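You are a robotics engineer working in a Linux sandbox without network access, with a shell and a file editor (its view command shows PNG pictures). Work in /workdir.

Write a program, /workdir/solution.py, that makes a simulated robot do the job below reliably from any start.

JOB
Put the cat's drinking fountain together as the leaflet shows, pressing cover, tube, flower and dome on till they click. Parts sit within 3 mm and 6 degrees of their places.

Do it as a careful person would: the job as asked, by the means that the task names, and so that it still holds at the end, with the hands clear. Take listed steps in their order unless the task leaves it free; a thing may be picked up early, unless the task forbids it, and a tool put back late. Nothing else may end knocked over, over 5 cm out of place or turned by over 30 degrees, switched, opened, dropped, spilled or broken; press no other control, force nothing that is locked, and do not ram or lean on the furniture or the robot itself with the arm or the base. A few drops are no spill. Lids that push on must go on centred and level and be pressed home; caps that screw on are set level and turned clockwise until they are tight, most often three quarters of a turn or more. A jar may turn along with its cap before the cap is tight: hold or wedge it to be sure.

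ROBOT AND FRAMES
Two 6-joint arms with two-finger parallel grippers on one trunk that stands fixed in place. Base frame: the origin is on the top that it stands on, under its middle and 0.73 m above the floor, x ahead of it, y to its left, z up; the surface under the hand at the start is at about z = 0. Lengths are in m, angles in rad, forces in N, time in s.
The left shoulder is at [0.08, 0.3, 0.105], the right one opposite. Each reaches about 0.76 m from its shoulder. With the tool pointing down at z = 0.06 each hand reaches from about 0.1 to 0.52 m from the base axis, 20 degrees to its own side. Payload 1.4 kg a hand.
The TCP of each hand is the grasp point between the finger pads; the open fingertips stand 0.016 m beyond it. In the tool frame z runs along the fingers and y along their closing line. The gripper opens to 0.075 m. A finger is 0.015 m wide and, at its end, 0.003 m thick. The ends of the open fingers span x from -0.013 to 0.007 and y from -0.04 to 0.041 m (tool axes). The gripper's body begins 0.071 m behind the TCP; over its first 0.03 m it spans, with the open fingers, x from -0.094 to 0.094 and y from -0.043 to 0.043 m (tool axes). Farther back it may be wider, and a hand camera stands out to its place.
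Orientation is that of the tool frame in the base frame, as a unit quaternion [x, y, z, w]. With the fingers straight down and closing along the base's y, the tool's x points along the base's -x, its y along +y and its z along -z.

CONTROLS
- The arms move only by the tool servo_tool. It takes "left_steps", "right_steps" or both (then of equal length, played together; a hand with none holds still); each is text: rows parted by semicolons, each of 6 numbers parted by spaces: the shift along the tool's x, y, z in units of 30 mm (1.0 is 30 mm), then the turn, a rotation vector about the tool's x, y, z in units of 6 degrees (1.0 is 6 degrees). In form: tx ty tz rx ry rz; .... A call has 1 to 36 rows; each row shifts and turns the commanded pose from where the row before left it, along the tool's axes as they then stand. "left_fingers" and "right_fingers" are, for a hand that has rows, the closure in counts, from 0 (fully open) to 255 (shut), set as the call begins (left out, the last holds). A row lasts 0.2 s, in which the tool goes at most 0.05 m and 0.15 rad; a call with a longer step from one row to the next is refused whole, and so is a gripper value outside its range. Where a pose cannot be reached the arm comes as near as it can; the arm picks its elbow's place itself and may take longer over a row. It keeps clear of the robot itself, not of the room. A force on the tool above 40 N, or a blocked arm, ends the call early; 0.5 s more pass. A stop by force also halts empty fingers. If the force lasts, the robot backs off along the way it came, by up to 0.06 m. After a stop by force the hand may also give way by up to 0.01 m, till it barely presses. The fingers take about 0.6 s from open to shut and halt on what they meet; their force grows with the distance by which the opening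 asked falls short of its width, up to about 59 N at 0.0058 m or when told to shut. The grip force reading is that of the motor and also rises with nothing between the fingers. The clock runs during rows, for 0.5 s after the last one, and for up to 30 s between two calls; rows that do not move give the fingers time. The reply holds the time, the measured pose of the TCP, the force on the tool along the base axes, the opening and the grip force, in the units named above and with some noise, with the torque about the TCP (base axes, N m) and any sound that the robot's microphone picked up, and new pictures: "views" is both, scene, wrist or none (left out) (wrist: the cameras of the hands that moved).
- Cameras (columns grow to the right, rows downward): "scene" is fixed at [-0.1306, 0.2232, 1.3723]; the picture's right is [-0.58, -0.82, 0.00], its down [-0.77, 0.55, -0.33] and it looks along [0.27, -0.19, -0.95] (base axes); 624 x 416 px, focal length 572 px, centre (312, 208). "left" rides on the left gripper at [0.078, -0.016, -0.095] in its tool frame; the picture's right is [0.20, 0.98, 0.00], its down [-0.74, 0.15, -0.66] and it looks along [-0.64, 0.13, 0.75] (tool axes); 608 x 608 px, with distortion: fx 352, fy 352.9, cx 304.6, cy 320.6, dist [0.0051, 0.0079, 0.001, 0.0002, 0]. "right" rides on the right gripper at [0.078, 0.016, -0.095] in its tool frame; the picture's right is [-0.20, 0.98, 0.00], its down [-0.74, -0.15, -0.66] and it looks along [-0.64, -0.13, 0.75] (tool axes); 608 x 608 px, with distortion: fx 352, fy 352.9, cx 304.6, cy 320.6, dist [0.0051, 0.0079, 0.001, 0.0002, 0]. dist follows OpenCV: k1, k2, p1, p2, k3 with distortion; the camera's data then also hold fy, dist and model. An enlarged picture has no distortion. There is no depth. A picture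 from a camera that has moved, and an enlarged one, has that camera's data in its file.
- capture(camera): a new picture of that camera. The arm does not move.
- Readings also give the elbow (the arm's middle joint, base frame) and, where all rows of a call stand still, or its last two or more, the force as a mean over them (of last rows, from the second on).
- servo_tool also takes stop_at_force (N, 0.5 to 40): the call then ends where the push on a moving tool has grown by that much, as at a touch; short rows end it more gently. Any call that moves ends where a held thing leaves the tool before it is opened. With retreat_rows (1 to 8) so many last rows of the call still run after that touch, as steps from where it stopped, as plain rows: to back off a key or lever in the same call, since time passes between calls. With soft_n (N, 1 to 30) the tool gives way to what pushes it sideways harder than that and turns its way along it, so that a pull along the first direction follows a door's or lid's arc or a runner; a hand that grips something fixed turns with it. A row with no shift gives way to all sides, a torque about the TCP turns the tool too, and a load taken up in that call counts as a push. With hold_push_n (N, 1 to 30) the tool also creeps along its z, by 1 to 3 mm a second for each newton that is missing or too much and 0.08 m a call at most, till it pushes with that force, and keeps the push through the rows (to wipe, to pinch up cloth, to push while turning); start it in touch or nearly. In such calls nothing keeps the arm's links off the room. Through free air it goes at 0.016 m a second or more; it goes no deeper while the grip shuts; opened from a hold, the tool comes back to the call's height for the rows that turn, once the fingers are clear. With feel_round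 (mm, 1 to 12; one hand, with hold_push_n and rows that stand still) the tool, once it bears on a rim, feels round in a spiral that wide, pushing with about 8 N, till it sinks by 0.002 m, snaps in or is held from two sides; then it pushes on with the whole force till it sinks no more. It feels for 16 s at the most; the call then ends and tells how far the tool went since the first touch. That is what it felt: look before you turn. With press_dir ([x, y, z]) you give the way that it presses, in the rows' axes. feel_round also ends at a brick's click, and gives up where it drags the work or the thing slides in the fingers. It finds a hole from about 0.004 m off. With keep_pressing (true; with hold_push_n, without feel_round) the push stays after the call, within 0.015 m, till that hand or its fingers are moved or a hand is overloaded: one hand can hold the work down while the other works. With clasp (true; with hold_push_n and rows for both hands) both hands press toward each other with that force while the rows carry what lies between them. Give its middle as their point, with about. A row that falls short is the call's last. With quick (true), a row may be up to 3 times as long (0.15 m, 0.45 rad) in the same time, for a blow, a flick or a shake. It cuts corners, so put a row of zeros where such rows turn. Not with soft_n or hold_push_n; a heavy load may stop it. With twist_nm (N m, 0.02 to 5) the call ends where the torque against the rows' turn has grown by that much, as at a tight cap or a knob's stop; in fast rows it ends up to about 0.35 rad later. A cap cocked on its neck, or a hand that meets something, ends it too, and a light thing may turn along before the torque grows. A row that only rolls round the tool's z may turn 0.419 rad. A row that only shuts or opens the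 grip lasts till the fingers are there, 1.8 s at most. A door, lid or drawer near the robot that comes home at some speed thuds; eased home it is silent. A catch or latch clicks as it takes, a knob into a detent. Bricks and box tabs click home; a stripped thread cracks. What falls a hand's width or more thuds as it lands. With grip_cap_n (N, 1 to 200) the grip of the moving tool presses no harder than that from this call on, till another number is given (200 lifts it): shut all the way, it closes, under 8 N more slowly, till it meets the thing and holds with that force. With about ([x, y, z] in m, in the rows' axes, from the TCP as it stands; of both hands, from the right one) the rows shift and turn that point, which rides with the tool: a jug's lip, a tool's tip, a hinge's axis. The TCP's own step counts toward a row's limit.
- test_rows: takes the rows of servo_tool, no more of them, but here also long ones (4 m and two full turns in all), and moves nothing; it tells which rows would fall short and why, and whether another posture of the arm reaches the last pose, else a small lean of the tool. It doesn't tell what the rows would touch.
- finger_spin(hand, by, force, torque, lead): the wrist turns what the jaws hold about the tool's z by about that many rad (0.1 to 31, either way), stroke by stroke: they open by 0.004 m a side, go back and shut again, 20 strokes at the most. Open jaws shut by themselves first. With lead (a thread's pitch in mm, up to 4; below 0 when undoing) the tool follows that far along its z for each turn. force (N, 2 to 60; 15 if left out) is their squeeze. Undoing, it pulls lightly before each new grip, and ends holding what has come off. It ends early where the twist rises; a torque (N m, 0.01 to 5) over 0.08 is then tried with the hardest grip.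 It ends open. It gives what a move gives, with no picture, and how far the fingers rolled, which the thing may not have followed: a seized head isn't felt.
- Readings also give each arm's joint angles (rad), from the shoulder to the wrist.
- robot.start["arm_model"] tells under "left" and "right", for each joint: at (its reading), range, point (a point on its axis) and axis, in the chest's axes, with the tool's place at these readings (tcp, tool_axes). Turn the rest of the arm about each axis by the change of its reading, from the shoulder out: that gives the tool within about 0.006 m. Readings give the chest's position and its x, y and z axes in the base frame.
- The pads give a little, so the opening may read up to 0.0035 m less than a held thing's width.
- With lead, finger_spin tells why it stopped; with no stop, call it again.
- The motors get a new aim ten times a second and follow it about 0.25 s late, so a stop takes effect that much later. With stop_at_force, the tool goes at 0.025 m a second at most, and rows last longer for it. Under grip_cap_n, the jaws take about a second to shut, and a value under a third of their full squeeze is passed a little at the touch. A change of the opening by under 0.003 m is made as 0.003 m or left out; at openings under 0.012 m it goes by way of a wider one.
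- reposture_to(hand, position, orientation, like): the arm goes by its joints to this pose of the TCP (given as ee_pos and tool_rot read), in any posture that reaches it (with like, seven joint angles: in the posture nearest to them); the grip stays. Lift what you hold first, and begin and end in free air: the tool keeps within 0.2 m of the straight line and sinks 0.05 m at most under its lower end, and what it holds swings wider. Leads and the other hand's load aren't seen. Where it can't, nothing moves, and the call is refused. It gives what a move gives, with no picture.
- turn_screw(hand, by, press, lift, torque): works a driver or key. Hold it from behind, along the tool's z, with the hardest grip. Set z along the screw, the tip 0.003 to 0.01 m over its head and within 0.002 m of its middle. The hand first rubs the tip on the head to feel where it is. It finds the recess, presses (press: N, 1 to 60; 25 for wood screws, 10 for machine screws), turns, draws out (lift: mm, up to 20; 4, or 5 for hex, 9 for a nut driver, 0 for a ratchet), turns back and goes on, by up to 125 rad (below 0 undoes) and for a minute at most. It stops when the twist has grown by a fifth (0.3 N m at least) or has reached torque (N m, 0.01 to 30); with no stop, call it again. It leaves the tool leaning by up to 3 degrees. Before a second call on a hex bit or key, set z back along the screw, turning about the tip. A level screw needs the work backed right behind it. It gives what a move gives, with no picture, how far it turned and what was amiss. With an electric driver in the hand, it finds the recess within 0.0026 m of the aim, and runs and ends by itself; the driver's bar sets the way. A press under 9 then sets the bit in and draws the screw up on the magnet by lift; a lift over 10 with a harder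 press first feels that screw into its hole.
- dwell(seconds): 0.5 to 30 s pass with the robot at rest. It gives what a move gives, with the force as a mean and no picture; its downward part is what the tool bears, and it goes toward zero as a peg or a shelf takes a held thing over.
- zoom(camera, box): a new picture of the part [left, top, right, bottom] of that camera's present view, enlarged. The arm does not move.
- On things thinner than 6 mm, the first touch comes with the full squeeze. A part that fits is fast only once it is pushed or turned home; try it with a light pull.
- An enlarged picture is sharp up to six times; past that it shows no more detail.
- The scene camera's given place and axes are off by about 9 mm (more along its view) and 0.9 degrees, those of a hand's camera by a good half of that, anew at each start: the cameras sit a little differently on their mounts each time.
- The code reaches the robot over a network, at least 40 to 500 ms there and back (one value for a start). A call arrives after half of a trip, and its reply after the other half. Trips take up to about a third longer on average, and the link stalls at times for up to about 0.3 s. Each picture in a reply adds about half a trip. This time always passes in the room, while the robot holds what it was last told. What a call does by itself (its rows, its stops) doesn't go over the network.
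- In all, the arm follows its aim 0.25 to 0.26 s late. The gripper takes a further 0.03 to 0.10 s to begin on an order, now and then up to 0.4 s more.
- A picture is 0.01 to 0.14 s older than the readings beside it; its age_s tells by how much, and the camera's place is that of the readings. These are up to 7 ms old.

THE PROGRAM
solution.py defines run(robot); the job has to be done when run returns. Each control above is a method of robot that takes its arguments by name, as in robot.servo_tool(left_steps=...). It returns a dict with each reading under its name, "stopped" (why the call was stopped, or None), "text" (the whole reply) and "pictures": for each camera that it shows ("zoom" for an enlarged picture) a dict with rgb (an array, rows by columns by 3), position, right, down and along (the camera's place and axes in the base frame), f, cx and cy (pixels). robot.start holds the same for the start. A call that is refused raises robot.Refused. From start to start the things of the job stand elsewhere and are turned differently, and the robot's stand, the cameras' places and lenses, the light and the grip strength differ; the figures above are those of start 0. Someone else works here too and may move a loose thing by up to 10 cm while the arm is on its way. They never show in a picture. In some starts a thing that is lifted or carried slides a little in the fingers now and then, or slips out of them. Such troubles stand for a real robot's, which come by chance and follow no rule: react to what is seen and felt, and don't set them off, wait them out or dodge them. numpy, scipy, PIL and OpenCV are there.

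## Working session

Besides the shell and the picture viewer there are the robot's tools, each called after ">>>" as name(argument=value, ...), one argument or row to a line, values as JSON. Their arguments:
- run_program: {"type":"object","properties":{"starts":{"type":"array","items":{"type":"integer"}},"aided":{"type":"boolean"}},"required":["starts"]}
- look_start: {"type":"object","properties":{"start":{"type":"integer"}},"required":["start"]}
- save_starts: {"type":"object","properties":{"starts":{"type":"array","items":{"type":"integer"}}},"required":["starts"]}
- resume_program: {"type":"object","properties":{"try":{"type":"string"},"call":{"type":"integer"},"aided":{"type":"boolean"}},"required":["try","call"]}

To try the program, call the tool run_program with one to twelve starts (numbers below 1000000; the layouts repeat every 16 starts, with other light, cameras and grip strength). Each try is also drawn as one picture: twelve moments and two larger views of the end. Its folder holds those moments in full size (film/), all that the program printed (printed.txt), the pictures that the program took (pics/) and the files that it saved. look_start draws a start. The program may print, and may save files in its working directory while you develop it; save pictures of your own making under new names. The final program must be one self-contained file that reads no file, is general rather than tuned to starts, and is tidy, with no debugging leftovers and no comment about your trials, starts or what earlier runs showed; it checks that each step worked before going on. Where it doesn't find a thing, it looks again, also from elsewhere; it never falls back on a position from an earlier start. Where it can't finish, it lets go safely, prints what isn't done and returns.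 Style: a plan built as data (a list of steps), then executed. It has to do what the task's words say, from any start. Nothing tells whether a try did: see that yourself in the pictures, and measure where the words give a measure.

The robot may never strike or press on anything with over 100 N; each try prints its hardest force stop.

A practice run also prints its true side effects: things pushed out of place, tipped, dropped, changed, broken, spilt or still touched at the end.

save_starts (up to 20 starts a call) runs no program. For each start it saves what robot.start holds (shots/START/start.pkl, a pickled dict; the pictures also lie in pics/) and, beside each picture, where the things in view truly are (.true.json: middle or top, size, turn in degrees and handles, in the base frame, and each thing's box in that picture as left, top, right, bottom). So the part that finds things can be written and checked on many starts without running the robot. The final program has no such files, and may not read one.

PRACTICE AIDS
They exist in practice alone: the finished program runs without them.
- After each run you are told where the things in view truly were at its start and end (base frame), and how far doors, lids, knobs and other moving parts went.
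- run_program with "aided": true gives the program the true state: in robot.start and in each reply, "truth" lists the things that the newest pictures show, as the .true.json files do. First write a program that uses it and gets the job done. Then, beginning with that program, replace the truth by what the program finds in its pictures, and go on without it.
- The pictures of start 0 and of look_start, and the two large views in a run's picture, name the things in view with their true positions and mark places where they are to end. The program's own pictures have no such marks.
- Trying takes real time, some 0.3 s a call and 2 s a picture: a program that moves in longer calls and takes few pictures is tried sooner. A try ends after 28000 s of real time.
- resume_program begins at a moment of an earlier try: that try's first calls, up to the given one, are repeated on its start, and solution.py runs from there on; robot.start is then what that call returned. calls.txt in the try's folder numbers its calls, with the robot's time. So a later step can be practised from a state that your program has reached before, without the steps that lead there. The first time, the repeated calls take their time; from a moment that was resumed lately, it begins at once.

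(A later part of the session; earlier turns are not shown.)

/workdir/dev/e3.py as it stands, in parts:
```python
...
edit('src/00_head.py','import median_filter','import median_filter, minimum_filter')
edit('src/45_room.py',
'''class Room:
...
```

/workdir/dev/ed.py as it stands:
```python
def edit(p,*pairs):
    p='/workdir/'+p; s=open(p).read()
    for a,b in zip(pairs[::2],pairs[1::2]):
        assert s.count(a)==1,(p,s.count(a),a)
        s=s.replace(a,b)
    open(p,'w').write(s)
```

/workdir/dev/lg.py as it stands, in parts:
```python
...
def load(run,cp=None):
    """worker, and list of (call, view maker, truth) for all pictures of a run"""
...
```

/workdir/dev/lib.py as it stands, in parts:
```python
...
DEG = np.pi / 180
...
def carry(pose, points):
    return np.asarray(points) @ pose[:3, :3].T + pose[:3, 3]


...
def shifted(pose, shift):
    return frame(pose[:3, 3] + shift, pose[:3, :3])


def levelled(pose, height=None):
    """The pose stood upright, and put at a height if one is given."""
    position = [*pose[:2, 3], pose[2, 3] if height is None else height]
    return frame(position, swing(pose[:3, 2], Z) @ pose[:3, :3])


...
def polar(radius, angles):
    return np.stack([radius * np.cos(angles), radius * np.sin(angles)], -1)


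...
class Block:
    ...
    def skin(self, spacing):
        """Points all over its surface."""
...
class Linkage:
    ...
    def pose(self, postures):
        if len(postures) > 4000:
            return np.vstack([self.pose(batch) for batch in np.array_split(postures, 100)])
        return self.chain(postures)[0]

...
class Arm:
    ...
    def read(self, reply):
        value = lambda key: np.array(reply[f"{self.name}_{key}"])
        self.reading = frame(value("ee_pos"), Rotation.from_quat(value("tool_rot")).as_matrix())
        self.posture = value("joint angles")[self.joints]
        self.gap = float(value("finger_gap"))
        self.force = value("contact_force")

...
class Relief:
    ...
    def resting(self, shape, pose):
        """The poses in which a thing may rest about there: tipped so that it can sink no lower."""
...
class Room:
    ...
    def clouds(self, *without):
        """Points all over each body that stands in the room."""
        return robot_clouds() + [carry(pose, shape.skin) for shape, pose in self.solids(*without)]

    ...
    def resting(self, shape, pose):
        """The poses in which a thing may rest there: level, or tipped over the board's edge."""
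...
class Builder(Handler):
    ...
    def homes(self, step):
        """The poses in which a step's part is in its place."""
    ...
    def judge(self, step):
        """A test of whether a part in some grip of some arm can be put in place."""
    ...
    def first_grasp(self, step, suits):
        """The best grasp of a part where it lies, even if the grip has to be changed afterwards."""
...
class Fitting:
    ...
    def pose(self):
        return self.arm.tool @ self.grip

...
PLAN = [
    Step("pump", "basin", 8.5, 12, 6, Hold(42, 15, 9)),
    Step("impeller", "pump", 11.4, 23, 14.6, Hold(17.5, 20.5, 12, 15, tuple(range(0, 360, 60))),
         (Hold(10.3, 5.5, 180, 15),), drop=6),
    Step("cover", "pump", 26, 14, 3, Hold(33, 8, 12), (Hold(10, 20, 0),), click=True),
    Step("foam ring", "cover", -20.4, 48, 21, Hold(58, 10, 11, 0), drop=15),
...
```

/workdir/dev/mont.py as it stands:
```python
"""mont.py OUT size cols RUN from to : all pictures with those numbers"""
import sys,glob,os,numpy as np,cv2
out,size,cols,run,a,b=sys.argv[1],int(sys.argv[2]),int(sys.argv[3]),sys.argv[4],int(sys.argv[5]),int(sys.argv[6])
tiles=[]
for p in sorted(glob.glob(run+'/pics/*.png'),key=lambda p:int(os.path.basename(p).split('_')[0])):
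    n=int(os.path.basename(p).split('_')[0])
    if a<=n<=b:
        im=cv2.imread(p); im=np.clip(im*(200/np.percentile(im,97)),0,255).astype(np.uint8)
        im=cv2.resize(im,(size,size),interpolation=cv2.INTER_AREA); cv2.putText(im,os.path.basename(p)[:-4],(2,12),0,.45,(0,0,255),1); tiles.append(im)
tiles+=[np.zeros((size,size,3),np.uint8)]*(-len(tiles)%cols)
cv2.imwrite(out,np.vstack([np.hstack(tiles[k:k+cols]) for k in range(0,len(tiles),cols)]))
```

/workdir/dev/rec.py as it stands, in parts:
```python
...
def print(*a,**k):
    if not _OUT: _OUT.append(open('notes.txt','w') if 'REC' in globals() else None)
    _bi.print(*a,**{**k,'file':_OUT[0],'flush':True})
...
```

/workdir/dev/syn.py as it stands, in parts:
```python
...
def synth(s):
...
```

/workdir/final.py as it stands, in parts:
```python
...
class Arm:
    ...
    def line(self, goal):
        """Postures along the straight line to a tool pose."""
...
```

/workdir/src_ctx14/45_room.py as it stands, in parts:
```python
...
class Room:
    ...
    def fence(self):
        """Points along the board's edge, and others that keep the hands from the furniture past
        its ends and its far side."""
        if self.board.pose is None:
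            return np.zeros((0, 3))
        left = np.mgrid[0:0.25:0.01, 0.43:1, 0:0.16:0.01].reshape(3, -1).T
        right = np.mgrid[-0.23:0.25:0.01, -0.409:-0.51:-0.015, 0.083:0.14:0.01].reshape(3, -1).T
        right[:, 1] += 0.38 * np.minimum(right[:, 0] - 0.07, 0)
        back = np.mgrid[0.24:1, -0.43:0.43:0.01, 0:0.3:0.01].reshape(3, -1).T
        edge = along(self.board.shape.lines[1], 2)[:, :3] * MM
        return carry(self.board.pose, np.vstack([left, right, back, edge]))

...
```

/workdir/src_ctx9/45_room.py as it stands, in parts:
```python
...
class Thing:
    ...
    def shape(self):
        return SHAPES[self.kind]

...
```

```bash
cd /workdir; cat src/50_space.py; sed -n 150,494p src/30_arm.py
```

```text
# ---------------------------------------------------------------- keeping clear

def thinned(points, spacing):
    cells = np.round(points / spacing).astype(np.int64) @ [1, 1 << 16, 1 << 32]
    return points[np.unique(cells, return_index=True)[1]]


def inside(points, low, high):
    x, y, z = points.T
    return (x > low[0]) & (x < high[0]) & (y > low[1]) & (y < high[1]) & (z > low[2]) & (z < high[2])


def distances(blocks, points, limit):
    """How far each point is from the nearest of the blocks, told up to the limit."""
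    found = np.full(len(points), float(limit))
    for block in blocks:
        near = inside(points, block.hull.min_bound - limit, block.hull.max_bound + limit)
        found[near] = np.minimum(found[near], block.distance(points[near]))
    return found


class Space:
    """The free room for one arm. Its measures are the clearances from the floor and from each
    body, the arms' columns first and the other arm last, told up to ENOUGH."""
    ENOUGH = 0.022

    def __init__(self, room, arm, without=(), alone=False):
        self.room, self.arm = room, arm
        clouds = room.clouds(*without) + [room.fence()] + ([] if alone else [arm.other.cloud()])
        clouds = [thinned(cloud, 2.5 * MM) for cloud in clouds]
        self.points = np.asfortranarray(np.vstack(clouds))
        self.owners = np.repeat(1 + np.arange(len(clouds)), [len(cloud) for cloud in clouds])
        self.tree = cKDTree(self.points)
        self.other_tree = None if alone else cKDTree(clouds[-1])

    def tally(self, lowest, indices, gaps):
        least = np.full(self.owners[-1] + 1, self.ENOUGH)
        least[0] = np.min(lowest[:, 2] - self.room.floor(lowest), initial=self.ENOUGH)
        near = gaps < self.ENOUGH
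        np.minimum.at(least, self.owners[indices[near]], gaps[near])
        return least

    @staticmethod
    def least(gaps):
        """The least of the clearances. The robot itself judges how near a hand may come to a column."""
        return min(gaps[0], gaps[1] + 15 * MM, *gaps[2:])

    def for_hand(self, tool, gap):
        blocks = hand_blocks(round(gap / MM))
        corners = carry(tool, np.vstack([block.hull.points for block in blocks]))
        low, high = corners.min(0) - self.ENOUGH, corners.max(0) + self.ENOUGH
        near = np.flatnonzero(inside(self.points, low, high))
        local = carry(inverse(tool), self.points[near])
        return self.tally(corners, near, distances(blocks, local, self.ENOUGH))

    def for_points(self, points, radius=0.0):
        gaps, indices = self.tree.query(points, distance_upper_bound=self.ENOUGH + radius)
        return self.tally(points - radius * Z, indices, gaps - radius)

    def from_other_arm(self, tool):
        return self.other_tree.query(carry(tool, hand_skin(75)[::20]))[0].min()

    def for_posture(self, posture):
        """For the hand, the rest of the arm and the load, one after the other."""
        arm, tool, bones = self.arm, self.arm.true.pose(posture), self.arm.bones(posture)
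        gaps = [self.for_hand(tool, arm.gap), self.for_points(bones[9:], ARM_RADIUS)]
        if self.other_tree:
            gaps[1][-1] = min(self.ENOUGH, self.other_tree.query(bones)[0].min() - ARM_RADIUS)
        if arm.held:
            skin = arm.held.shape.skin
            gaps.append(self.for_points(carry(tool @ arm.grip, skin[::max(1, len(skin) // 700)])))
        return np.concatenate(gaps)

    def route(self, goal, onward, tries):
        """A chain of postures from where the arm is to the goal. The robot has to agree to it,
        and to the onward postures."""
        ends, refused = np.array([self.arm.posture, goal]), []
        places = self.arm.true.pose(ends)[:, :3, 3]
        gaps = np.array([self.for_posture(end) for end in ends])
        slack = np.minimum(gaps - 1.5 * MM, gaps / 2)
        if self.least(gaps[1]) < -0.5 * MM:
            raise NoWay(f"the {self.arm.name} arm has no room where it should go")

        @lru_cache(None)
        def margin(*posture):
            """How much of the wanted clearance there is; less is wanted near a cramped end."""
            apart = np.linalg.norm(places - self.arm.true.pose(np.array(posture))[:3, 3], axis=1)
            wanted = np.minimum(0.016, (slack + 0.12 * apart[:, None]).min(0))
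            least = np.minimum(wanted, 0)
            return np.min((self.for_posture(np.array(posture)) - least) / (wanted - least + 1e-6))

        def free(posture, share):
            return (all(span(posture, place) > size for place, size in refused)
                    and margin(*posture) > share)

        for _ in range(tries):
            chains = (self.chain(ends, partial(free, share=share)) for share in (1, 0.6))
            chain = next((chain for chain in chains if chain is not None), None)
            if chain is None:
                raise NoWay(f"the {self.arm.name} arm finds no free way")
            spacing = max(0.04, span(chain[:-1], chain[1:]).sum() / (33 - len(chain)))
            way = [posture for leg in zip(chain, chain[1:]) for posture in sweep(*leg, spacing)]
            obstacle = self.arm.obstacle([*way, *onward])
            if obstacle is None:
                return chain
            if obstacle >= len(way) - 1:
                break
            refused.append((way[obstacle], min(0.07, 0.8 * span(ends, way[obstacle]).min())))
        raise NoWay(f"the {self.arm.name} arm is not let through")

    def chain(self, ends, free):
        """The shortest chain of free postures between two ends, if there is one."""
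        def passable(start, end):
            postures = sweep(start, end)
            return all(map(free, [*postures[-3::-5], *postures]))

        if passable(*ends):
            return ends
        nodes, checked = np.vstack([ends, self.raised(ends)]), set()
        costs = span(nodes[:, None], nodes) + 0.06
        for _ in range(900):
            lengths, before = dijkstra(costs, indices=1, return_predecessors=True)
            if np.isinf(lengths[0]):
                break
            chain = [0]
            while chain[-1] != 1:
                chain.append(before[chain[-1]])
            for a, b in zip(chain, chain[1:]):
                if b != 1 and not free(nodes[b]):
                    costs[b], costs[:, b] = np.inf, np.inf
                    break
                if (a, b) not in checked and not passable(nodes[a], nodes[b]):
                    costs[a, b] = costs[b, a] = np.inf
                    costs[[a, b]] += 0.03       # steers the search away from here
                    costs[:, [a, b]] += 0.03
                    break
                checked.add((a, b))
            else:
                return nodes[chain]
        return None

    def raised(self, ends):
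        """Postures above the two ends of a route and between them, with the tool tipped outward."""
        random, linkage = np.random.default_rng(0), self.arm.true
        shares = np.r_[np.zeros(90), np.ones(90), random.random(60)]
        seeds = ends[0] + shares[:, None] * (ends[1] - ends[0])
        goals = []
        for tool in linkage.pose(seeds):
            rise, spread = random.uniform(0.01, 0.16), random.choice([0.15, 0.3, 0.9])
            left = unit(np.cross(Z, tool[:3, 3] - linkage.points[0]))
            up = Z if random.random() < 0.8 else -tool[:3, 2]
            shift = rise * (up + spread * random.standard_normal(3) * [1, 1, 0.3])
            goals.append(nudged(tool, np.r_[shift, -left * random.uniform(0, 4) * rise]))
        postures, reached = linkage.solve(goals, seeds)
        return postures[reached]
        self.clicked = False                # whether a click has been heard in this arm's moves
        self.failures = []                  # postures from which something went wrong
        self.aim = self.reading             # where the present command would bring the reading

    def read(self, reply):
        value = lambda key: np.array(reply[f"{self.name}_{key}"])
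        self.reading = frame(value("ee_pos"), Rotation.from_quat(value("tool_rot")).as_matrix())
        self.posture = value("joint angles")[self.joints]
        self.gap = float(value("finger_gap"))
        self.force = value("contact_force")

    def corrected(self, posture, reading, linkage=None):
        return (linkage or self.true).pose(posture) @ inverse(self.told.pose(posture)) @ reading

    @property
    def tool(self):
        return self.corrected(self.posture, self.reading)

    @property
    def eye(self):
        return (self.tool @ self.mount_error @ self.mount)[:3, 3]

    @property
    def blocks(self):
        return hand_blocks(round(self.gap / MM))

    def bad_luck(self, postures):
        """For each posture, about how many things have gone wrong from there."""
        return sum(1.5 * np.exp(-np.sum((postures - failure) ** 2, 1) / 0.1) for failure in self.failures)

    def posture_at(self, heading, radius, height, pitch, roll):
        """The posture that holds the tool so, seen from the arm's base; angles in degrees,
        counted toward the other arm."""
        facing = turn(-self.side * heading * DEG * Z)
        rotation = facing @ turn(-pitch * DEG * Y) @ turn(-self.side * roll * DEG * Z) @ turn(np.pi * Y)
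        position = self.told.points[0] * [1, 1, 0] + facing @ [radius, 0, height]
        postures, reached = self.told.solve(frame(position, rotation))
        if not reached[0]:
            raise NoWay(f"the {self.name} arm cannot take that posture")
        return postures[0]

    def rows(self, postures, pace):
        """The rows that lead from the present aim through the postures, and the pose after each."""
        rows, poses, here = [], [], self.aim
        for pose in self.told.pose(np.array(postures)):
            step = between(here, pose)
            count = int(max(np.linalg.norm(step[:3]), np.linalg.norm(step[3:]) / 3.5) / pace) + 1
            for _ in range(count):
                rows.append((step.reshape(2, 3) / count @ here[:3, :3] / [[0.03], [6 * DEG]]).ravel())
                here = nudged(here, step / count)
                poses.append(here)
        return rows, poses

    def steps(self, rows):
        text = "; ".join(" ".join(f"{value:.4f}" for value in row) for row in rows)
        return {f"{self.name}_steps": text}

    def send(self, rows, **options):
        try:
            reply = self.robot.servo_tool(**self.steps(rows), **options)
        except self.robot.Refused as refusal:
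            raise Mishap(f"a move of the {self.name} arm was refused ({refusal})") from None
        self.clicked |= "snap" in str(reply.get("heard"))
        for arm in self, self.other:
            arm.read(reply)
        for arm in self, self.other:
            if arm.held and arm.gap < min(arm.hold.width / 2, arm.hold.width - 3) * MM:
                raise arm.slipped()
        return reply

    def slipped(self):
        """Notes that the held thing is gone; gives the mishap to be raised."""
        self.aim, thing = self.reading, self.let_go()
        thing.lose()
        return Mishap(f"the {thing.kind} has slipped out of the fingers")

    def take_hold(self, thing, hold, grip):
        """Notes that a thing is now in the fingers."""
        self.held, self.hold, self.grip, thing.pose = thing, hold, thing.right_way_up(grip), None
        if not hold.squeeze:
            thing.shape = Oval(SHAPES[thing.kind], (self.gap / MM + 0.4) / hold.width)
            self.grip = grip @ frame(rotation=swing(Y, grip[1, :3]))

    def let_go(self):
        """Notes that the held thing now stands by itself."""
        thing, self.held = self.held, None
        thing.pose, thing.shape = self.tool @ self.grip, SHAPES[thing.kind]
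        return thing

    def obstacle(self, postures):
        """Asks the robot which is the first of the postures that it could not get to, if any."""
        try:
            text = self.robot.test_rows(**self.steps(self.rows(postures, np.inf)[0]))["text"]
        except self.robot.Refused:
            return 0
        row = re.search(r"row (\d+)", text)
        NOTE("test", self.name, len(postures), text[:200]) if row else None
        return int(row[1]) - 1 if row else None

    def follow(self, postures):
        """Moves through the postures."""
        rows, poses = self.rows(postures, 0.04)
        for first in range(0, len(rows), 36):
            reply = self.send(rows[first:first + 36])
            if "left the tool" in str(reply["stopped"]):
                return self.go_on(postures)
            self.aim = poses[first:first + 36][-1]
            short = np.linalg.norm(between(self.aim, self.reading)[:3]) > 0.025
            if short or reply["stopped"] or "out of reach" in reply["text"]:
                NOTE("cut", re.findall(".*out of reach.*", reply["text"]))
                self.aim = self.reading
            if short or reply["stopped"]:
                raise Mishap(f"the {self.name} arm's move ended early ({reply['stopped']})")

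    def go_on(self, postures):
        """Takes up a move that was broken off for a lost load, unless the load is really lost."""
        self.aim = self.reading
        for arm in self, self.other:
            if arm.held:
                arm.measure_grip()
        done = np.argmin(span(self.posture, np.array(postures)))
        if done + 1 < len(postures):
            self.follow(postures[done + 1:])

    def line(self, goal):
        """Postures along the straight line to a tool pose."""
        start, step = self.tool, between(self.tool, goal)
        count = int(max(np.linalg.norm(step[:3]) / 0.012, np.linalg.norm(step[3:]) / 0.08)) + 1
        poses = [nudged(start, step * (k + 1) / count) for k in range(count)]
        postures, reached = self.true.solve(poses, self.posture)
        if not reached[-1]:
            raise NoWay(f"the {self.name} arm cannot reach where it should go")
        return postures

    def glide(self, goal):
        """A short straight move, with the command leading each joint by its friction."""
        postures = self.line(goal)
        lead = FRICTION * np.tanh((postures - self.posture) / 0.004)
        self.follow([*(postures + lead), postures[-1] + lead[-1]])

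    def miss(self, goal, spot):
        """How far a spot that rides with the tool is from where a goal would put it: in height,
        and otherwise once the shoulder has swung it to the right height."""
        _, points, axes = self.true.chain(self.posture)
        miss = between(self.tool @ spot, goal @ spot)
        swung = np.r_[np.cross(axes[1], (self.tool @ spot)[:3, 3] - points[1]), axes[1]]
        return miss - swung * miss[2] / swung[2] * [1, 1, 0, 1, 1, 1]

    def settle(self, goal, within=1.0 * MM, spot=np.eye(4)):
        """Brings the tool to rest at a pose in free air nearby; what counts is a spot of it."""
        for draws in range(9):
            postures = self.line(goal)
            self.follow([*postures, *(postures[-1] + SHAKE[:, None]), postures[-1]])
            miss = np.linalg.norm(self.miss(goal, spot) * [1, 1, 0.15, 0.025, 0.025, 0.02])
            self.aim = blend(self.aim, self.reading, np.clip(miss / (3 * MM), 0.35, 0.8))
            if miss < within:
                return
            if draws > 1 and miss > 5 * MM and np.linalg.norm(self.force) > 12:
                raise Mishap(f"something is in the way of the {self.name} hand")

    def reach(self, goal, within=1.0 * MM):
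        """Glides to a pose close to things, and makes up for what it is left short."""
        self.glide(goal)
        for _ in range(3):
            miss = between(self.tool, goal)
            if np.linalg.norm(miss[:3]) < within:
                return
            self.nudge(miss * 0.8)

    def nudge(self, step):
        """Moves the command by a step, without regard to where the tool is."""
        self.urge(self.told.solve(nudged(self.aim, step), self.posture)[0][0])

    @property
    def command(self):
        return self.told.solve(self.aim, self.posture)[0][0]

    def urge(self, posture):
        """Gently moves the command to a posture, whether or not the arm is free to follow."""
        rows, poses = self.rows([*sweep(self.command, posture, 0.005)[-30:], posture], 0.01)
        self.aim = poses[-1]
        reply = self.send(rows)
        if "left the tool" in str(reply["stopped"]):
            self.go_on([posture])
        elif reply["stopped"] or "out of reach" in reply["text"]:
            NOTE("cut", re.findall(".*out of reach.*", reply["text"]))
            self.aim = self.reading
            raise Mishap(f"the {self.name} arm's push ended early ({reply['stopped']})")

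    def levers(self, point):
        """How far a point that rides with the tool sinks for each joint's turn."""
        _, points, axes = self.true.chain(self.posture)
        return np.cross(axes, point - points) @ -Z

    def bear(self, tool, point, force):
        """Holds the tool at a pose while it presses straight down, through a point."""
        if np.linalg.norm(between(self.aim, self.reading)[:3]) > 0.07:
            self.send(np.zeros((2, 6)))
            NOTE("still", self.force.tolist())
            if self.force[2] < 11:      # the robot has given up a command so far from the tool
                self.aim = self.reading
        self.urge(self.true.solve(tool, self.posture)[0][0] + force * self.levers(point) / STIFFNESS)

    def tip_down(self, depth):
        """The turn of the shoulder alone that sinks the tool by that much."""
        return SHOULDER * depth / (self.levers(self.tool[:3, 3]) @ SHOULDER)

    def rise(self, height):
        """Lifts the tool straight up; the shoulder makes up for what that leaves it short."""
        goal = shifted(self.tool, Z * height)
        try:
            self.glide(goal)
        except NoWay:
            self.aim = self.reading
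        for _ in range(4):
            short = (goal - self.tool)[2, 3]
            if short < 3 * MM:
                return
            self.urge(self.command - self.tip_down(short))
        raise Mishap(f"the {self.name} hand does not come up")

    def set_fingers(self, gap, squeeze=200):
        fingers = {f"{self.name}_fingers": int(np.clip(255 * (1 - gap / FULL_GAP), 0, 255))}
        for _ in range(3):
            if not self.send(np.zeros((4 if gap else 7, 6)), grip_cap_n=squeeze, **fingers)["stopped"]:
                return
            self.aim = self.reading

    def close_on(self, hold):
        """Closes the fingers on a thing; on a soft one only so far that it is just dented."""
        if hold.squeeze:
            return self.set_fingers(0, hold.squeeze)
        wanted = asked = hold.opening(-1.9)
        for _ in range(5):
            self.set_fingers(asked + 5 * MM)
            self.set_fingers(asked)
            NOTE("soft", asked, self.gap)
            if abs(self.gap - wanted) < 0.6 * MM:
                return
            asked += 0.7 * (wanted - self.gap)

    def camera(self, tool):
        """The hand's camera, if the tool stood at this pose."""
        camera = Camera(self.lens)
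        camera.pose = tool @ self.mount_error @ self.mount
        camera.blockers = [(block, tool) for block in self.blocks[:5]] + self.other.bodies()
        return camera

    def bodies(self):
        """The hand and what it holds, as they stand."""
        tool = self.tool
        load = [(self.held.shape, tool @ self.grip)] if self.held else []
        return [(block, tool) for block in self.blocks] + load

    def bones(self, postures):
        """Points along the middle of the upper arm and the forearm."""
        joints = self.true.chain(postures)[1]
        shares = np.linspace(0, 1, 9)[:, None]
        return np.concatenate([joints[..., k, None, :] * (1 - shares) + joints[..., k + 1, None, :] * shares
                               for k in (1, 2)] + [joints[..., 4:5, :]], -2)

    def cloud(self):
        """Points all over the arm and what it holds."""
        ball = unit(np.random.default_rng(0).standard_normal((60, 3))) * ARM_RADIUS
        load = [carry(self.grip, self.held.shape.skin)] if self.held else []
        return np.vstack([carry(self.tool, np.vstack([hand_skin(round(self.gap / MM)), *load])),
                          (self.bones(self.posture)[:, None] + ball).reshape(-1, 3)])

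    @cached_property
    def lookouts(self):
        """A large stock of postures in which the camera looks down at the table."""
        low, high = self.told.limits.T + [[0.08], [-0.08]]
        low, high = np.maximum(low, [-2.2, -1.1, 0.3, 0, 1, -2]), np.minimum(high, [2.2, 1.6, 2.6, 2, 2.1, 2])
        postures = np.random.default_rng(0).uniform(low, high, (150000, 6))
        tools = self.told.pose(postures)
        radius = np.linalg.norm(tools[:, :2, 3] - self.told.points[0, :2], axis=1)
        useful = ((tools[:, 2, 3] > 0.07) & (tools[:, 2, 3] < 0.3) & (tools[:, 2, 2] < -0.55)
                  & (radius > 0.17) & (radius < 0.48) & (tools[:, 0, 3] > 0.02)
                  & (tools[:, 0, 3] < 0.44) & (np.abs(tools[:, 1, 3]) < 0.38))
        return postures[useful]

    def look(self, points=None):
        """A picture: the whole view, or enlarged to show the given points of the room."""
        if points is None:
            return self.view_of(self.robot.capture(camera=self.name)["pictures"][self.name])
        camera = self.camera(self.tool)
        pixels, size = camera.project(points), camera.size
        low, high = np.clip(pixels.min(0), 0, size), np.clip(pixels.max(0), 0, size)
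        side = int(np.clip((high - low).max() + 16, size.min() / 5, size.min()))
        corner = np.clip((low + high - side) / 2, 0, size - side).astype(int)
        reply = self.robot.zoom(camera=self.name, box=[*corner.tolist(), *(corner + side).tolist()])
        return self.view_of(reply["pictures"]["zoom"])

    def view_of(self, picture):
        view = View(picture)
        view.arm, view.posture, view.reading, view.blocks = self, self.posture, self.reading, self.blocks
        view.mount = inverse(self.reading) @ camera_pose(picture)
        view.strangers = self.other.bodies()
        self.place_view(view)
        return view

    def place_view(self, view):
        tool = self.corrected(view.posture, view.reading)
        view.pose = tool @ self.mount_error @ view.mount
        view.blockers = [(block, tool) for block in view.blocks[:5]] + view.strangers

    def measure_grip(self):
        """Looks at what the hand holds, to see how it sits in the fingers."""
        shape, tool, fits = self.held.shape, self.tool, []
        view = self.look(surround(shape, tool @ self.grip, 8 * MM))
        lever = tool[:3, :3] @ (PAD - self.grip[:3, 3])
        for slack in 1, 2.5, 4:
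            doubt = doubt_along(tool[:3, :3], np.array([2 * slack, 0.5, 2 * slack]) * MM,
                                np.array([1.5, 5 * slack, 1.5]) * DEG, lever)
            fits.append(locate([view], shape, tool @ self.grip, doubt, self.room.solids()))
            if fits[-1].support > 0.48:
                break
        fit = max(fits, key=lambda fit: fit.support)
        grip = inverse(tool) @ fit.pose
        NOTE("grip", self.held, fit, [view], between(self.grip, grip))
        slide = np.linalg.norm(carry(grip @ inverse(self.grip), PAD) - PAD)
        if not self.hold.squeeze and (fit.support < 0.3 or slide > 0.013):
            raise self.slipped()
        if fit.support > 0.4:
            self.grip = grip

    def measure_mount(self):
        """Finds how the camera sits on the hand from where its own open fingers show."""
        outline = Shape(marks=[line for piece in FINGER_OUTLINE for line in both_fingers(piece, self.gap)],
                        fold=1)
        views = [self.look(), self.look(carry(self.tool, outline.corners))]
        for view in views:
            view.blockers = []
        doubt = doubt_of(4 * MM, 0.4 * DEG, 0.4 * DEG)
        fit = locate(views, outline, self.tool, doubt)
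        self.mount_error = self.finger_mount = inverse(fit.pose) @ self.tool @ self.mount_error
        return fit.support


def upright(matrix):
    return Rotation.from_matrix(matrix).as_matrix()


def camera_pose(picture):
    return frame(picture["position"], upright(np.c_[picture["right"], picture["down"], picture["along"]]))
```

```bash
cd /workdir; cat dev/syn.py; python - <<'E'
import json,glob
seen=set()
for f in sorted(glob.glob('shots/*/**/*scene.true.json',recursive=True)):
    s=int(f.split('/')[1])
    if s%16 in seen: continue
    seen.add(s%16)
    d=json.load(open(f)); d=d if isinstance(d,list) else d.get('things',d)
    for t in d:
        if 'fountain leaflet' in json.dumps(t): print(s,{k:v for k,v in t.items() if k!='box'})
E
```

```text
from lg import *
import json
def synth(s):
    rb=Dummy(); rb.start=pickle.load(open(f'/workdir/shots/{s}/start.pkl','rb')); w=Builder(rb); room=w.room
    ts={}
    for f in glob.glob(f'/workdir/shots/{s}/pics/*.true.json'):
        for t in json.load(open(f))['things']: ts[t['name'],t['centre'][1]>0 if t['name']=='carbon filter' else 0]=t
    b=ts['drying board',0]; room.board.pose=frame([*b['centre'][:2],0],turn(Z*(b['yaw']+90)*DEG))
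    for (n,side),t in ts.items():
        k=NAMES.get(n)
        if not k: continue
        th=room[('first filter' if side else 'second filter') if k=='filter' else k]; c=np.array(t['centre']); R=turn(Z*t['yaw']*DEG)
        if t['tilt']>=45: R=R@turn(Y*t['tilt']*DEG)
        elif t['tilt']>1:
            P=frame(c-Z*th.shape.height/2,R); o=room.resting(th.shape,P)[-1]; d=unit(o[:3,2]*[1,1,0]) if angle(o[:3,2],Z)>.01 else -X
            R=turn(np.cross(Z,d)*t['tilt']*DEG)@R
        th.pose=frame(c-R[:,2]*th.shape.height/2,R)
    for k,p in BOARD_STUDS.items(): room[k].pose=room.board.pose@frame(p)
    for k,th in room.things.items():
        if th.pose is None: print('missing',k); th.pose=frame([.25,.33 if k[0]=='f' and k[1]=='i' else -.33,.009])
    return w
0 {'name': 'fountain leaflet', 'centre': [0.615, -0.164, 0.133], 'size': [0.42, 0.193, 0.265], 'yaw': -91.0, 'tilt': 0, 'foot_top_z': [0.0, 0.265]}
1 {'name': 'fountain leaflet', 'centre': [0.632, -0.186, 0.133], 'size': [0.42, 0.193, 0.265], 'yaw': -91.0, 'tilt': 0, 'foot_top_z': [0.0, 0.265]}
10 {'name': 'fountain leaflet', 'centre': [0.664, -0.116, 0.133], 'size': [0.42, 0.193, 0.265], 'yaw': -80.0, 'tilt': 0, 'foot_top_z': [0.0, 0.265]}
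11 {'name': 'fountain leaflet', 'centre': [0.642, -0.106, 0.133], 'size': [0.42, 0.193, 0.265], 'yaw': -86.0, 'tilt': 0, 'foot_top_z': [0.0, 0.265]}
12 {'name': 'fountain leaflet', 'centre': [0.633, -0.16, 0.133], 'size': [0.42, 0.193, 0.265], 'yaw': -90.0, 'tilt': 0, 'foot_top_z': [0.0, 0.265]}
13 {'name': 'fountain leaflet', 'centre': [0.605, -0.138, 0.133], 'size': [0.42, 0.193, 0.265], 'yaw': -89.0, 'tilt': 0, 'foot_top_z': [0.0, 0.265]}
14 {'name': 'fountain leaflet', 'centre': [0.616, -0.181, 0.133], 'size': [0.42, 0.193, 0.265], 'yaw': -87.0, 'tilt': 0, 'foot_top_z': [0.0, 0.265]}
15 {'name': 'fountain leaflet', 'centre': [0.632, -0.134, 0.133], 'size': [0.42, 0.193, 0.265], 'yaw': -93.0, 'tilt': 0, 'foot_top_z': [0.0, 0.265]}
2 {'name': 'fountain leaflet', 'centre': [0.639, -0.169, 0.133], 'size': [0.42, 0.193, 0.265], 'yaw': -92.0, 'tilt': 0, 'foot_top_z': [0.0, 0.265]}
3 {'name': 'fountain leaflet', 'centre': [0.638, -0.129, 0.133], 'size': [0.42, 0.193, 0.265], 'yaw': -99.0, 'tilt': 0, 'foot_top_z': [0.0, 0.265]}
4 {'name': 'fountain leaflet', 'centre': [0.642, -0.152, 0.133], 'size': [0.42, 0.193, 0.265], 'yaw': -82.0, 'tilt': 0, 'foot_top_z': [0.0, 0.265]}
5 {'name': 'fountain leaflet', 'centre': [0.64, -0.133, 0.133], 'size': [0.42, 0.193, 0.265], 'yaw': -86.0, 'tilt': 0, 'foot_top_z': [0.0, 0.265]}
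6 {'name': 'fountain leaflet', 'centre': [0.648, -0.155, 0.133], 'size': [0.42, 0.193, 0.265], 'yaw': -91.0, 'tilt': 0, 'foot_top_z': [0.0, 0.265]}
7 {'name': 'fountain leaflet', 'centre': [0.63, -0.128, 0.133], 'size': [0.42, 0.193, 0.265], 'yaw': -89.0, 'tilt': 0, 'foot_top_z': [0.0, 0.265]}
8 {'name': 'fountain leaflet', 'centre': [0.656, -0.092, 0.133], 'size': [0.42, 0.193, 0.265], 'yaw': -100.0, 'tilt': 0, 'foot_top_z': [0.0, 0.265]}
9 {'name': 'fountain leaflet', 'centre': [0.65, -0.127, 0.133], 'size': [0.42, 0.193, 0.265], 'yaw': -84.0, 'tilt': 0, 'foot_top_z': [0.0, 0.265]}
```

```bash
cd /workdir; python - <<'E'
import glob,json,cv2,numpy as np
seen={}
for f in sorted(glob.glob('shots/*/**/*scene.json',recursive=True)):
    s=int(f.split('/')[1]); seen.setdefault(s%16,f)
tiles=[]
for l,f in sorted(seen.items()):
    c=json.load(open(f)); im=cv2.imread(f[:-4]+'png'); im=np.clip(im*(220/np.percentile(im,98)),0,255).astype(np.uint8)
    xs,ys=np.mgrid[0.85:0.40:-0.0015,0.55:-0.05:-0.0015]
    P=np.stack([xs,ys,0*xs],-1)-c['position']; z=P@c['along']
    u=(P@c['right'])/z*c['f']+c['cx']; v=(P@c['down'])/z*c['f']+c['cy']
    t=cv2.remap(im,u.astype('f4'),v.astype('f4'),1)
    for x in .57,.68: cv2.line(t,(0,int((.85-x)/.0015)),(400,int((.85-x)/.0015)),(0,0,255),1)
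    for y in .11,.415: cv2.line(t,(int((.55-y)/.0015),0),(int((.55-y)/.0015),300),(0,255,255),1)
    cv2.putText(t,str(l),(4,16),0,.6,(255,255,255),2); tiles.append(t[:300,:400])
print(len(tiles)); cv2.imwrite('pics/a.png',np.vstack([np.hstack(tiles[k:k+4]) for k in range(0,16,4)]))
E
```

```text
16
```

View /workdir/pics/a.png

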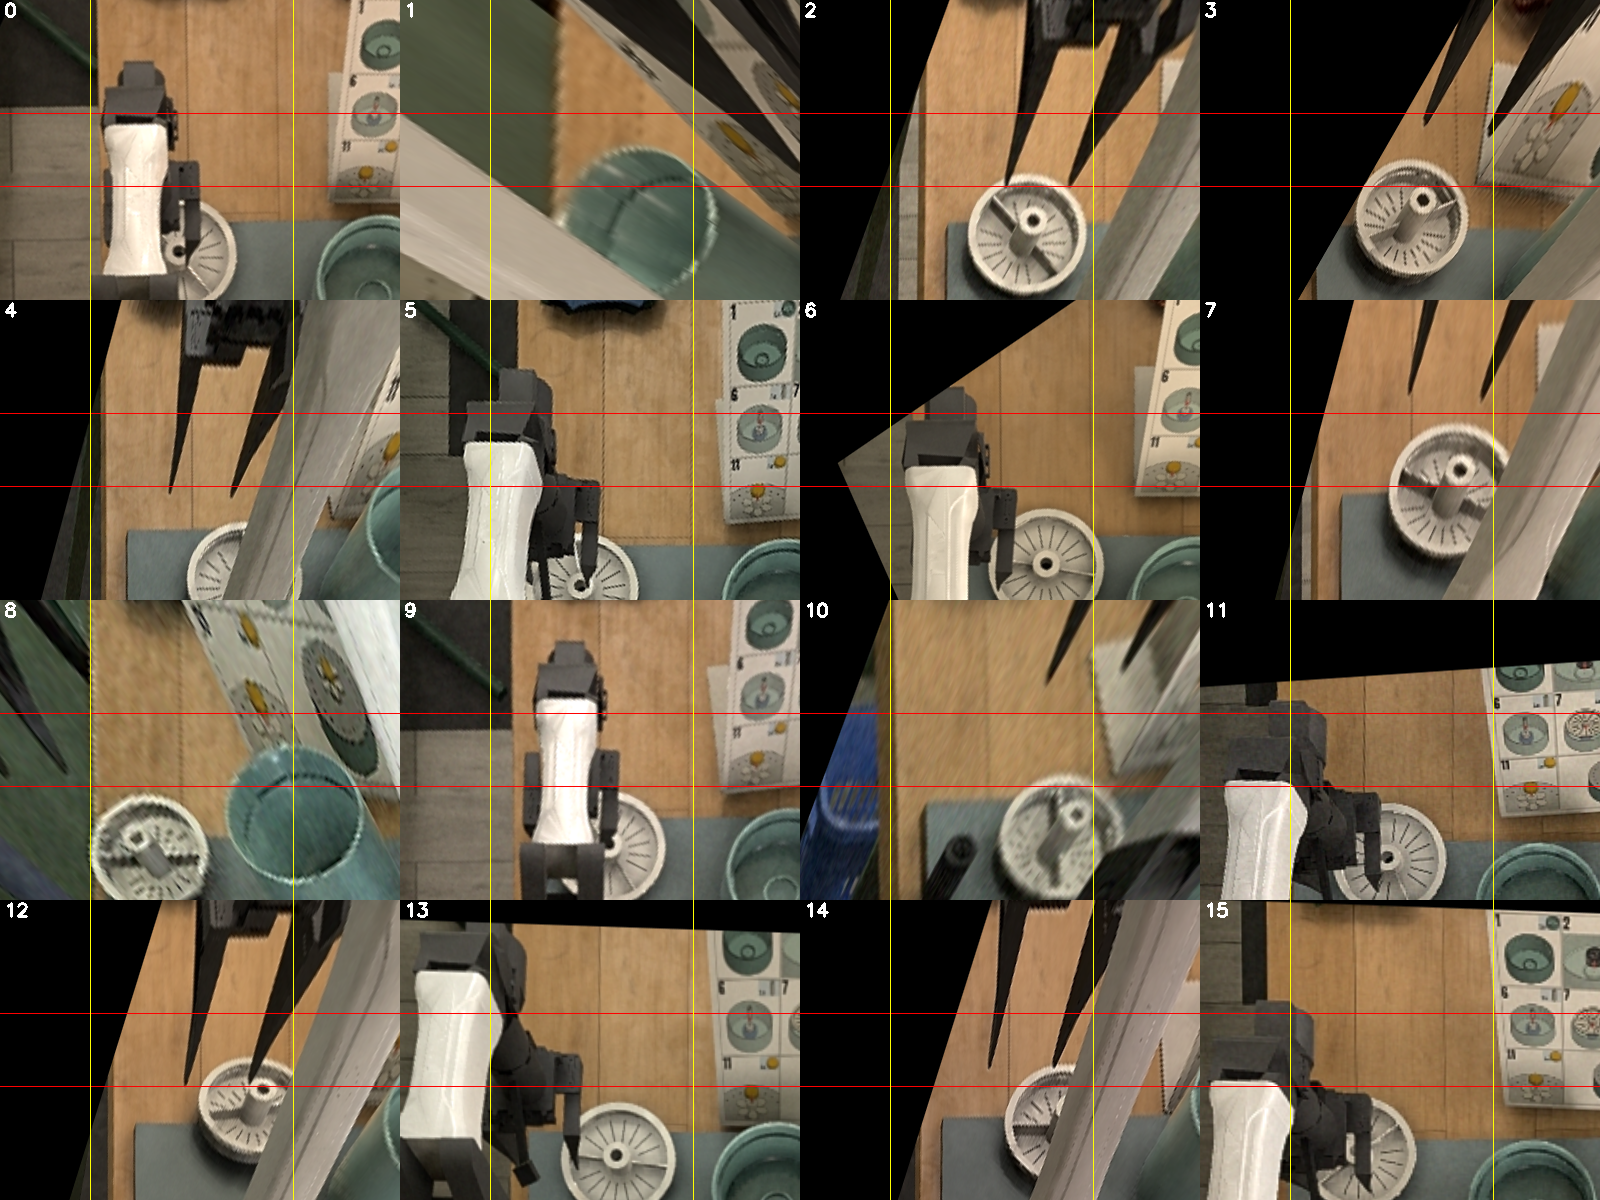

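```bash
cd /workdir; cat > dev/t90.py <<'E'
"""which displaced parts cannot be reached: t90.py layouts"""
import pickle,glob,json,sys,os,time
exec(open('/workdir/dev/lib.py').read())
NAMES={'fountain basin':'basin','cordless pump':'pump','impeller':'impeller','impeller cover':'cover','foam ring':'foam ring','riser tube':'tube','filter dish':'dish','carbon filter':'filter','drinking plate':'plate','flower spout':'flower','flower dome':'dome'}
class Dummy: pass
exec(open('/workdir/dev/syn.py').read().split('\n',1)[1]); cv2.setNumThreads(1)
for s in map(int,sys.argv[1:]):
    w=synth(s); room=w.room
    for i,step in enumerate(PLAN):
        th=room[step.part]; P0=th.pose
        if step.part in os.environ.get('P','dish plate first filter second filter'):
            suits=w.judge(step); out=[]
            for a in range(0,360,30):
                P=room.resting(th.shape,levelled(shifted(P0,np.r_[polar(.095,a*DEG),0])))[-1]; c=P[:3,3]
                pts=carry(P,th.shape.skin[::5]); others=np.vstack(room.clouds(th))
                if cKDTree(others[:,:2]).query(pts[:,:2])[0].min()<.004 or abs(c[1]-room.board.pose[1,3])>.41: continue
                th.pose=P
                try: g=w.first_grasp(step,suits); out.append('%d:%.1f'%(a,g.merit))
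                except Mishap: out.append('%d:NO(%.2f,%.2f)'%(a,*c[:2]))
            print(s,step.part,*out,flush=True)
        th.pose=w.homes(step)[0]; th.fitted=True
E
cd dev; (timeout 200 python t90.py 12 > /tmp/a.txt 2>&1 &); timeout 200 python t90.py 8 > /tmp/b.txt 2>&1; sleep 3; cat /tmp/a.txt /tmp/b.txt
```

```text
12 dish 0:NO(0.59,0.19) 30:NO(0.58,0.23) 60:1.0 90:2.1 120:2.5 300:1.1 330:NO(0.58,0.14)
12 first filter 0:2.5 30:1.5 60:0.5 120:2.5
12 second filter 120:1.7 240:2.0 300:NO(0.29,-0.42) 330:-0.1
12 plate 0:2.2 30:2.5 180:2.5 210:2.5 240:2.5 270:2.5 300:2.5 330:2.5
missing foam ring
8 dish 0:1.6 30:1.6 60:2.4 90:1.4 120:2.1 180:2.5 210:2.5 240:2.5 270:2.5 300:2.4 330:1.6
8 first filter 0:1.8 30:1.0 240:2.3 270:2.5 300:2.5 330:2.5
8 second filter 0:2.5 30:2.5 60:2.3 90:1.1 300:1.3 330:2.1
8 plate 0:2.2 30:2.5 180:2.5 300:2.5 330:2.5
```

```bash
cd /workdir; python - <<'E'
import sys; sys.path.insert(0,'dev')
from ed import edit
edit('src/45_room.py','''keep the hands from the furniture past
        its ends and its far side."""''','''keep the hands from the furniture past
        its ends and from the leaflet behind it."""''','-0.43:0.43:0.01, 0:0.3:0.01','-0.43:0.14:0.01, 0:0.3:0.01')
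E
cat src/*.py > dev/lib.py; cd dev; (P=dish timeout 300 python t90.py 12 3 7 14 5 > /tmp/a.txt 2>&1 &); P=dish timeout 300 python t90.py 11 15 2 10 > /tmp/b.txt 2>&1; sleep 5; cat /tmp/a.txt /tmp/b.txt; sed -n 1,48p ../src/40_find.py
```

```text
12 dish 0:2.4 30:2.5 60:2.4 90:2.5 120:2.5 300:1.4 330:0.2
missing flower
3 dish 0:2.5 30:2.5 60:2.5 90:2.5 210:2.5 270:2.4 300:1.1 330:2.4
missing cover
7 dish 0:2.5 30:2.4 60:2.5 90:2.5 120:2.5 150:2.5 180:2.5 210:2.5 300:1.9 330:1.8
14 dish 0:2.4 30:2.5 60:2.5 90:2.5 120:2.5 300:1.9 330:1.6
5 dish 0:2.5 30:2.5 60:1.4 90:1.6 120:1.1 240:2.5 270:2.5 300:2.5 330:2.5
11 dish 0:2.4 30:2.5 60:2.5 90:2.5 120:2.5 300:1.9 330:1.6
15 dish 0:2.5 30:2.4 60:2.5 90:2.2 120:2.5 240:2.5 270:2.5 300:2.1 330:2.4
2 dish 0:2.4 30:2.5 60:2.5 90:2.5 120:2.5 150:2.5 180:2.5 210:2.5 240:2.5 270:2.5 300:2.4 330:2.5
missing flower
10 dish 0:2.5 30:2.5 60:2.5 330:2.5


# ---------------------------------------------------------------- finding things

class TopView:
    """The pictures merged into one map of logarithmic colour, at one height or one for each cell.
    What lies behind the given solids is left out."""
    CELL = 2 * MM
    LOW, SIZE = np.array([-0.06, -0.5]), (350, 500)
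    PLACES = LOW + CELL * np.indices(SIZE).reshape(2, -1).T

    @classmethod
    def cells(cls, points):
        """The rows and the columns of the cells under the points."""
        cells = np.round((points[..., :2] - cls.LOW) / cls.CELL).astype(int)
        return tuple(np.moveaxis(np.clip(cells, 0, np.subtract(cls.SIZE, 1)), -1, 0))

    def __init__(self, views, level, solids=()):
        points = np.c_[self.PLACES, np.broadcast_to(level, self.SIZE).ravel()]
        total, weight = np.zeros((len(points), 3)), np.zeros(len(points))
        for view in views:
            pixels = view.project(points)
            near = np.flatnonzero(view.contains(pixels))
            if solids:
                near = near[~view.hidden(points[near], solids)]
            rays = view.eye - points[near]
            quality = (rays[:, 2] / np.sum(rays ** 2, 1) ** 1.25) ** 5 * sample(view.free, pixels[near])
            near, quality = near[quality > 0], quality[quality > 0]
            colour = np.log(sample(cv2.blur(view.rgb, (2, 2)), pixels[near]) + 6.0)
            shared = weight[near] > 0.05 * quality
            if shared.sum() > 200:
                known = total[near[shared]] / weight[near[shared], None]
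                good = np.minimum(quality, weight[near])[shared]
                colour += np.median((known - colour[shared])[good > np.median(good)], 0)
            total[near] += colour * quality[:, None]
            weight[near] += quality
        self.seen = (weight > 0).reshape(self.SIZE)
        self.colour = (total / np.maximum(weight, 1e-30)[:, None]).reshape(*self.SIZE, 3)

    def oddness(self, radius):
        """How much each cell stands out, leaving aside shadows and lines along the table."""
        length, odd = int(2.5 * radius / self.CELL) * 2 + 1, []
        for size in (length, 1, 1), (1, length, 1):
            apart = self.colour - median_filter(self.colour, size)
            shade = np.minimum(apart.mean(2, keepdims=True), 0)
            odd.append(np.linalg.norm(apart - 0.6 * shade, axis=2))
        return np.minimum(np.minimum(*odd), 0.5)
```

```bash
cd /workdir; python dev/mont.py pics/a.png 170 9 runs/047_start190 185 400; python dev/mont.py pics/b.png 150 10 runs/047_start191 85 330; python - <<'E'
for s in 190,191:
    L=[l.split() for l in open(f'/workdir/runs/047_start{s}/calls.txt')]
    t=[float(l[1]) for l in L]
    print(s,[(L[i][0],int(t[i]),L[i][3],int(t[i]-t[i-1])) for i in range(1,len(t)) if t[i]-t[i-1]>22])
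E
```

```text
190 [('77', 130, 'test_rows', 30), ('167', 351, 'test_rows', 24), ('245', 506, 'test_rows', 25)]
191 [('77', 157, 'test_rows', 30), ('102', 245, 'test_rows', 22)]
```

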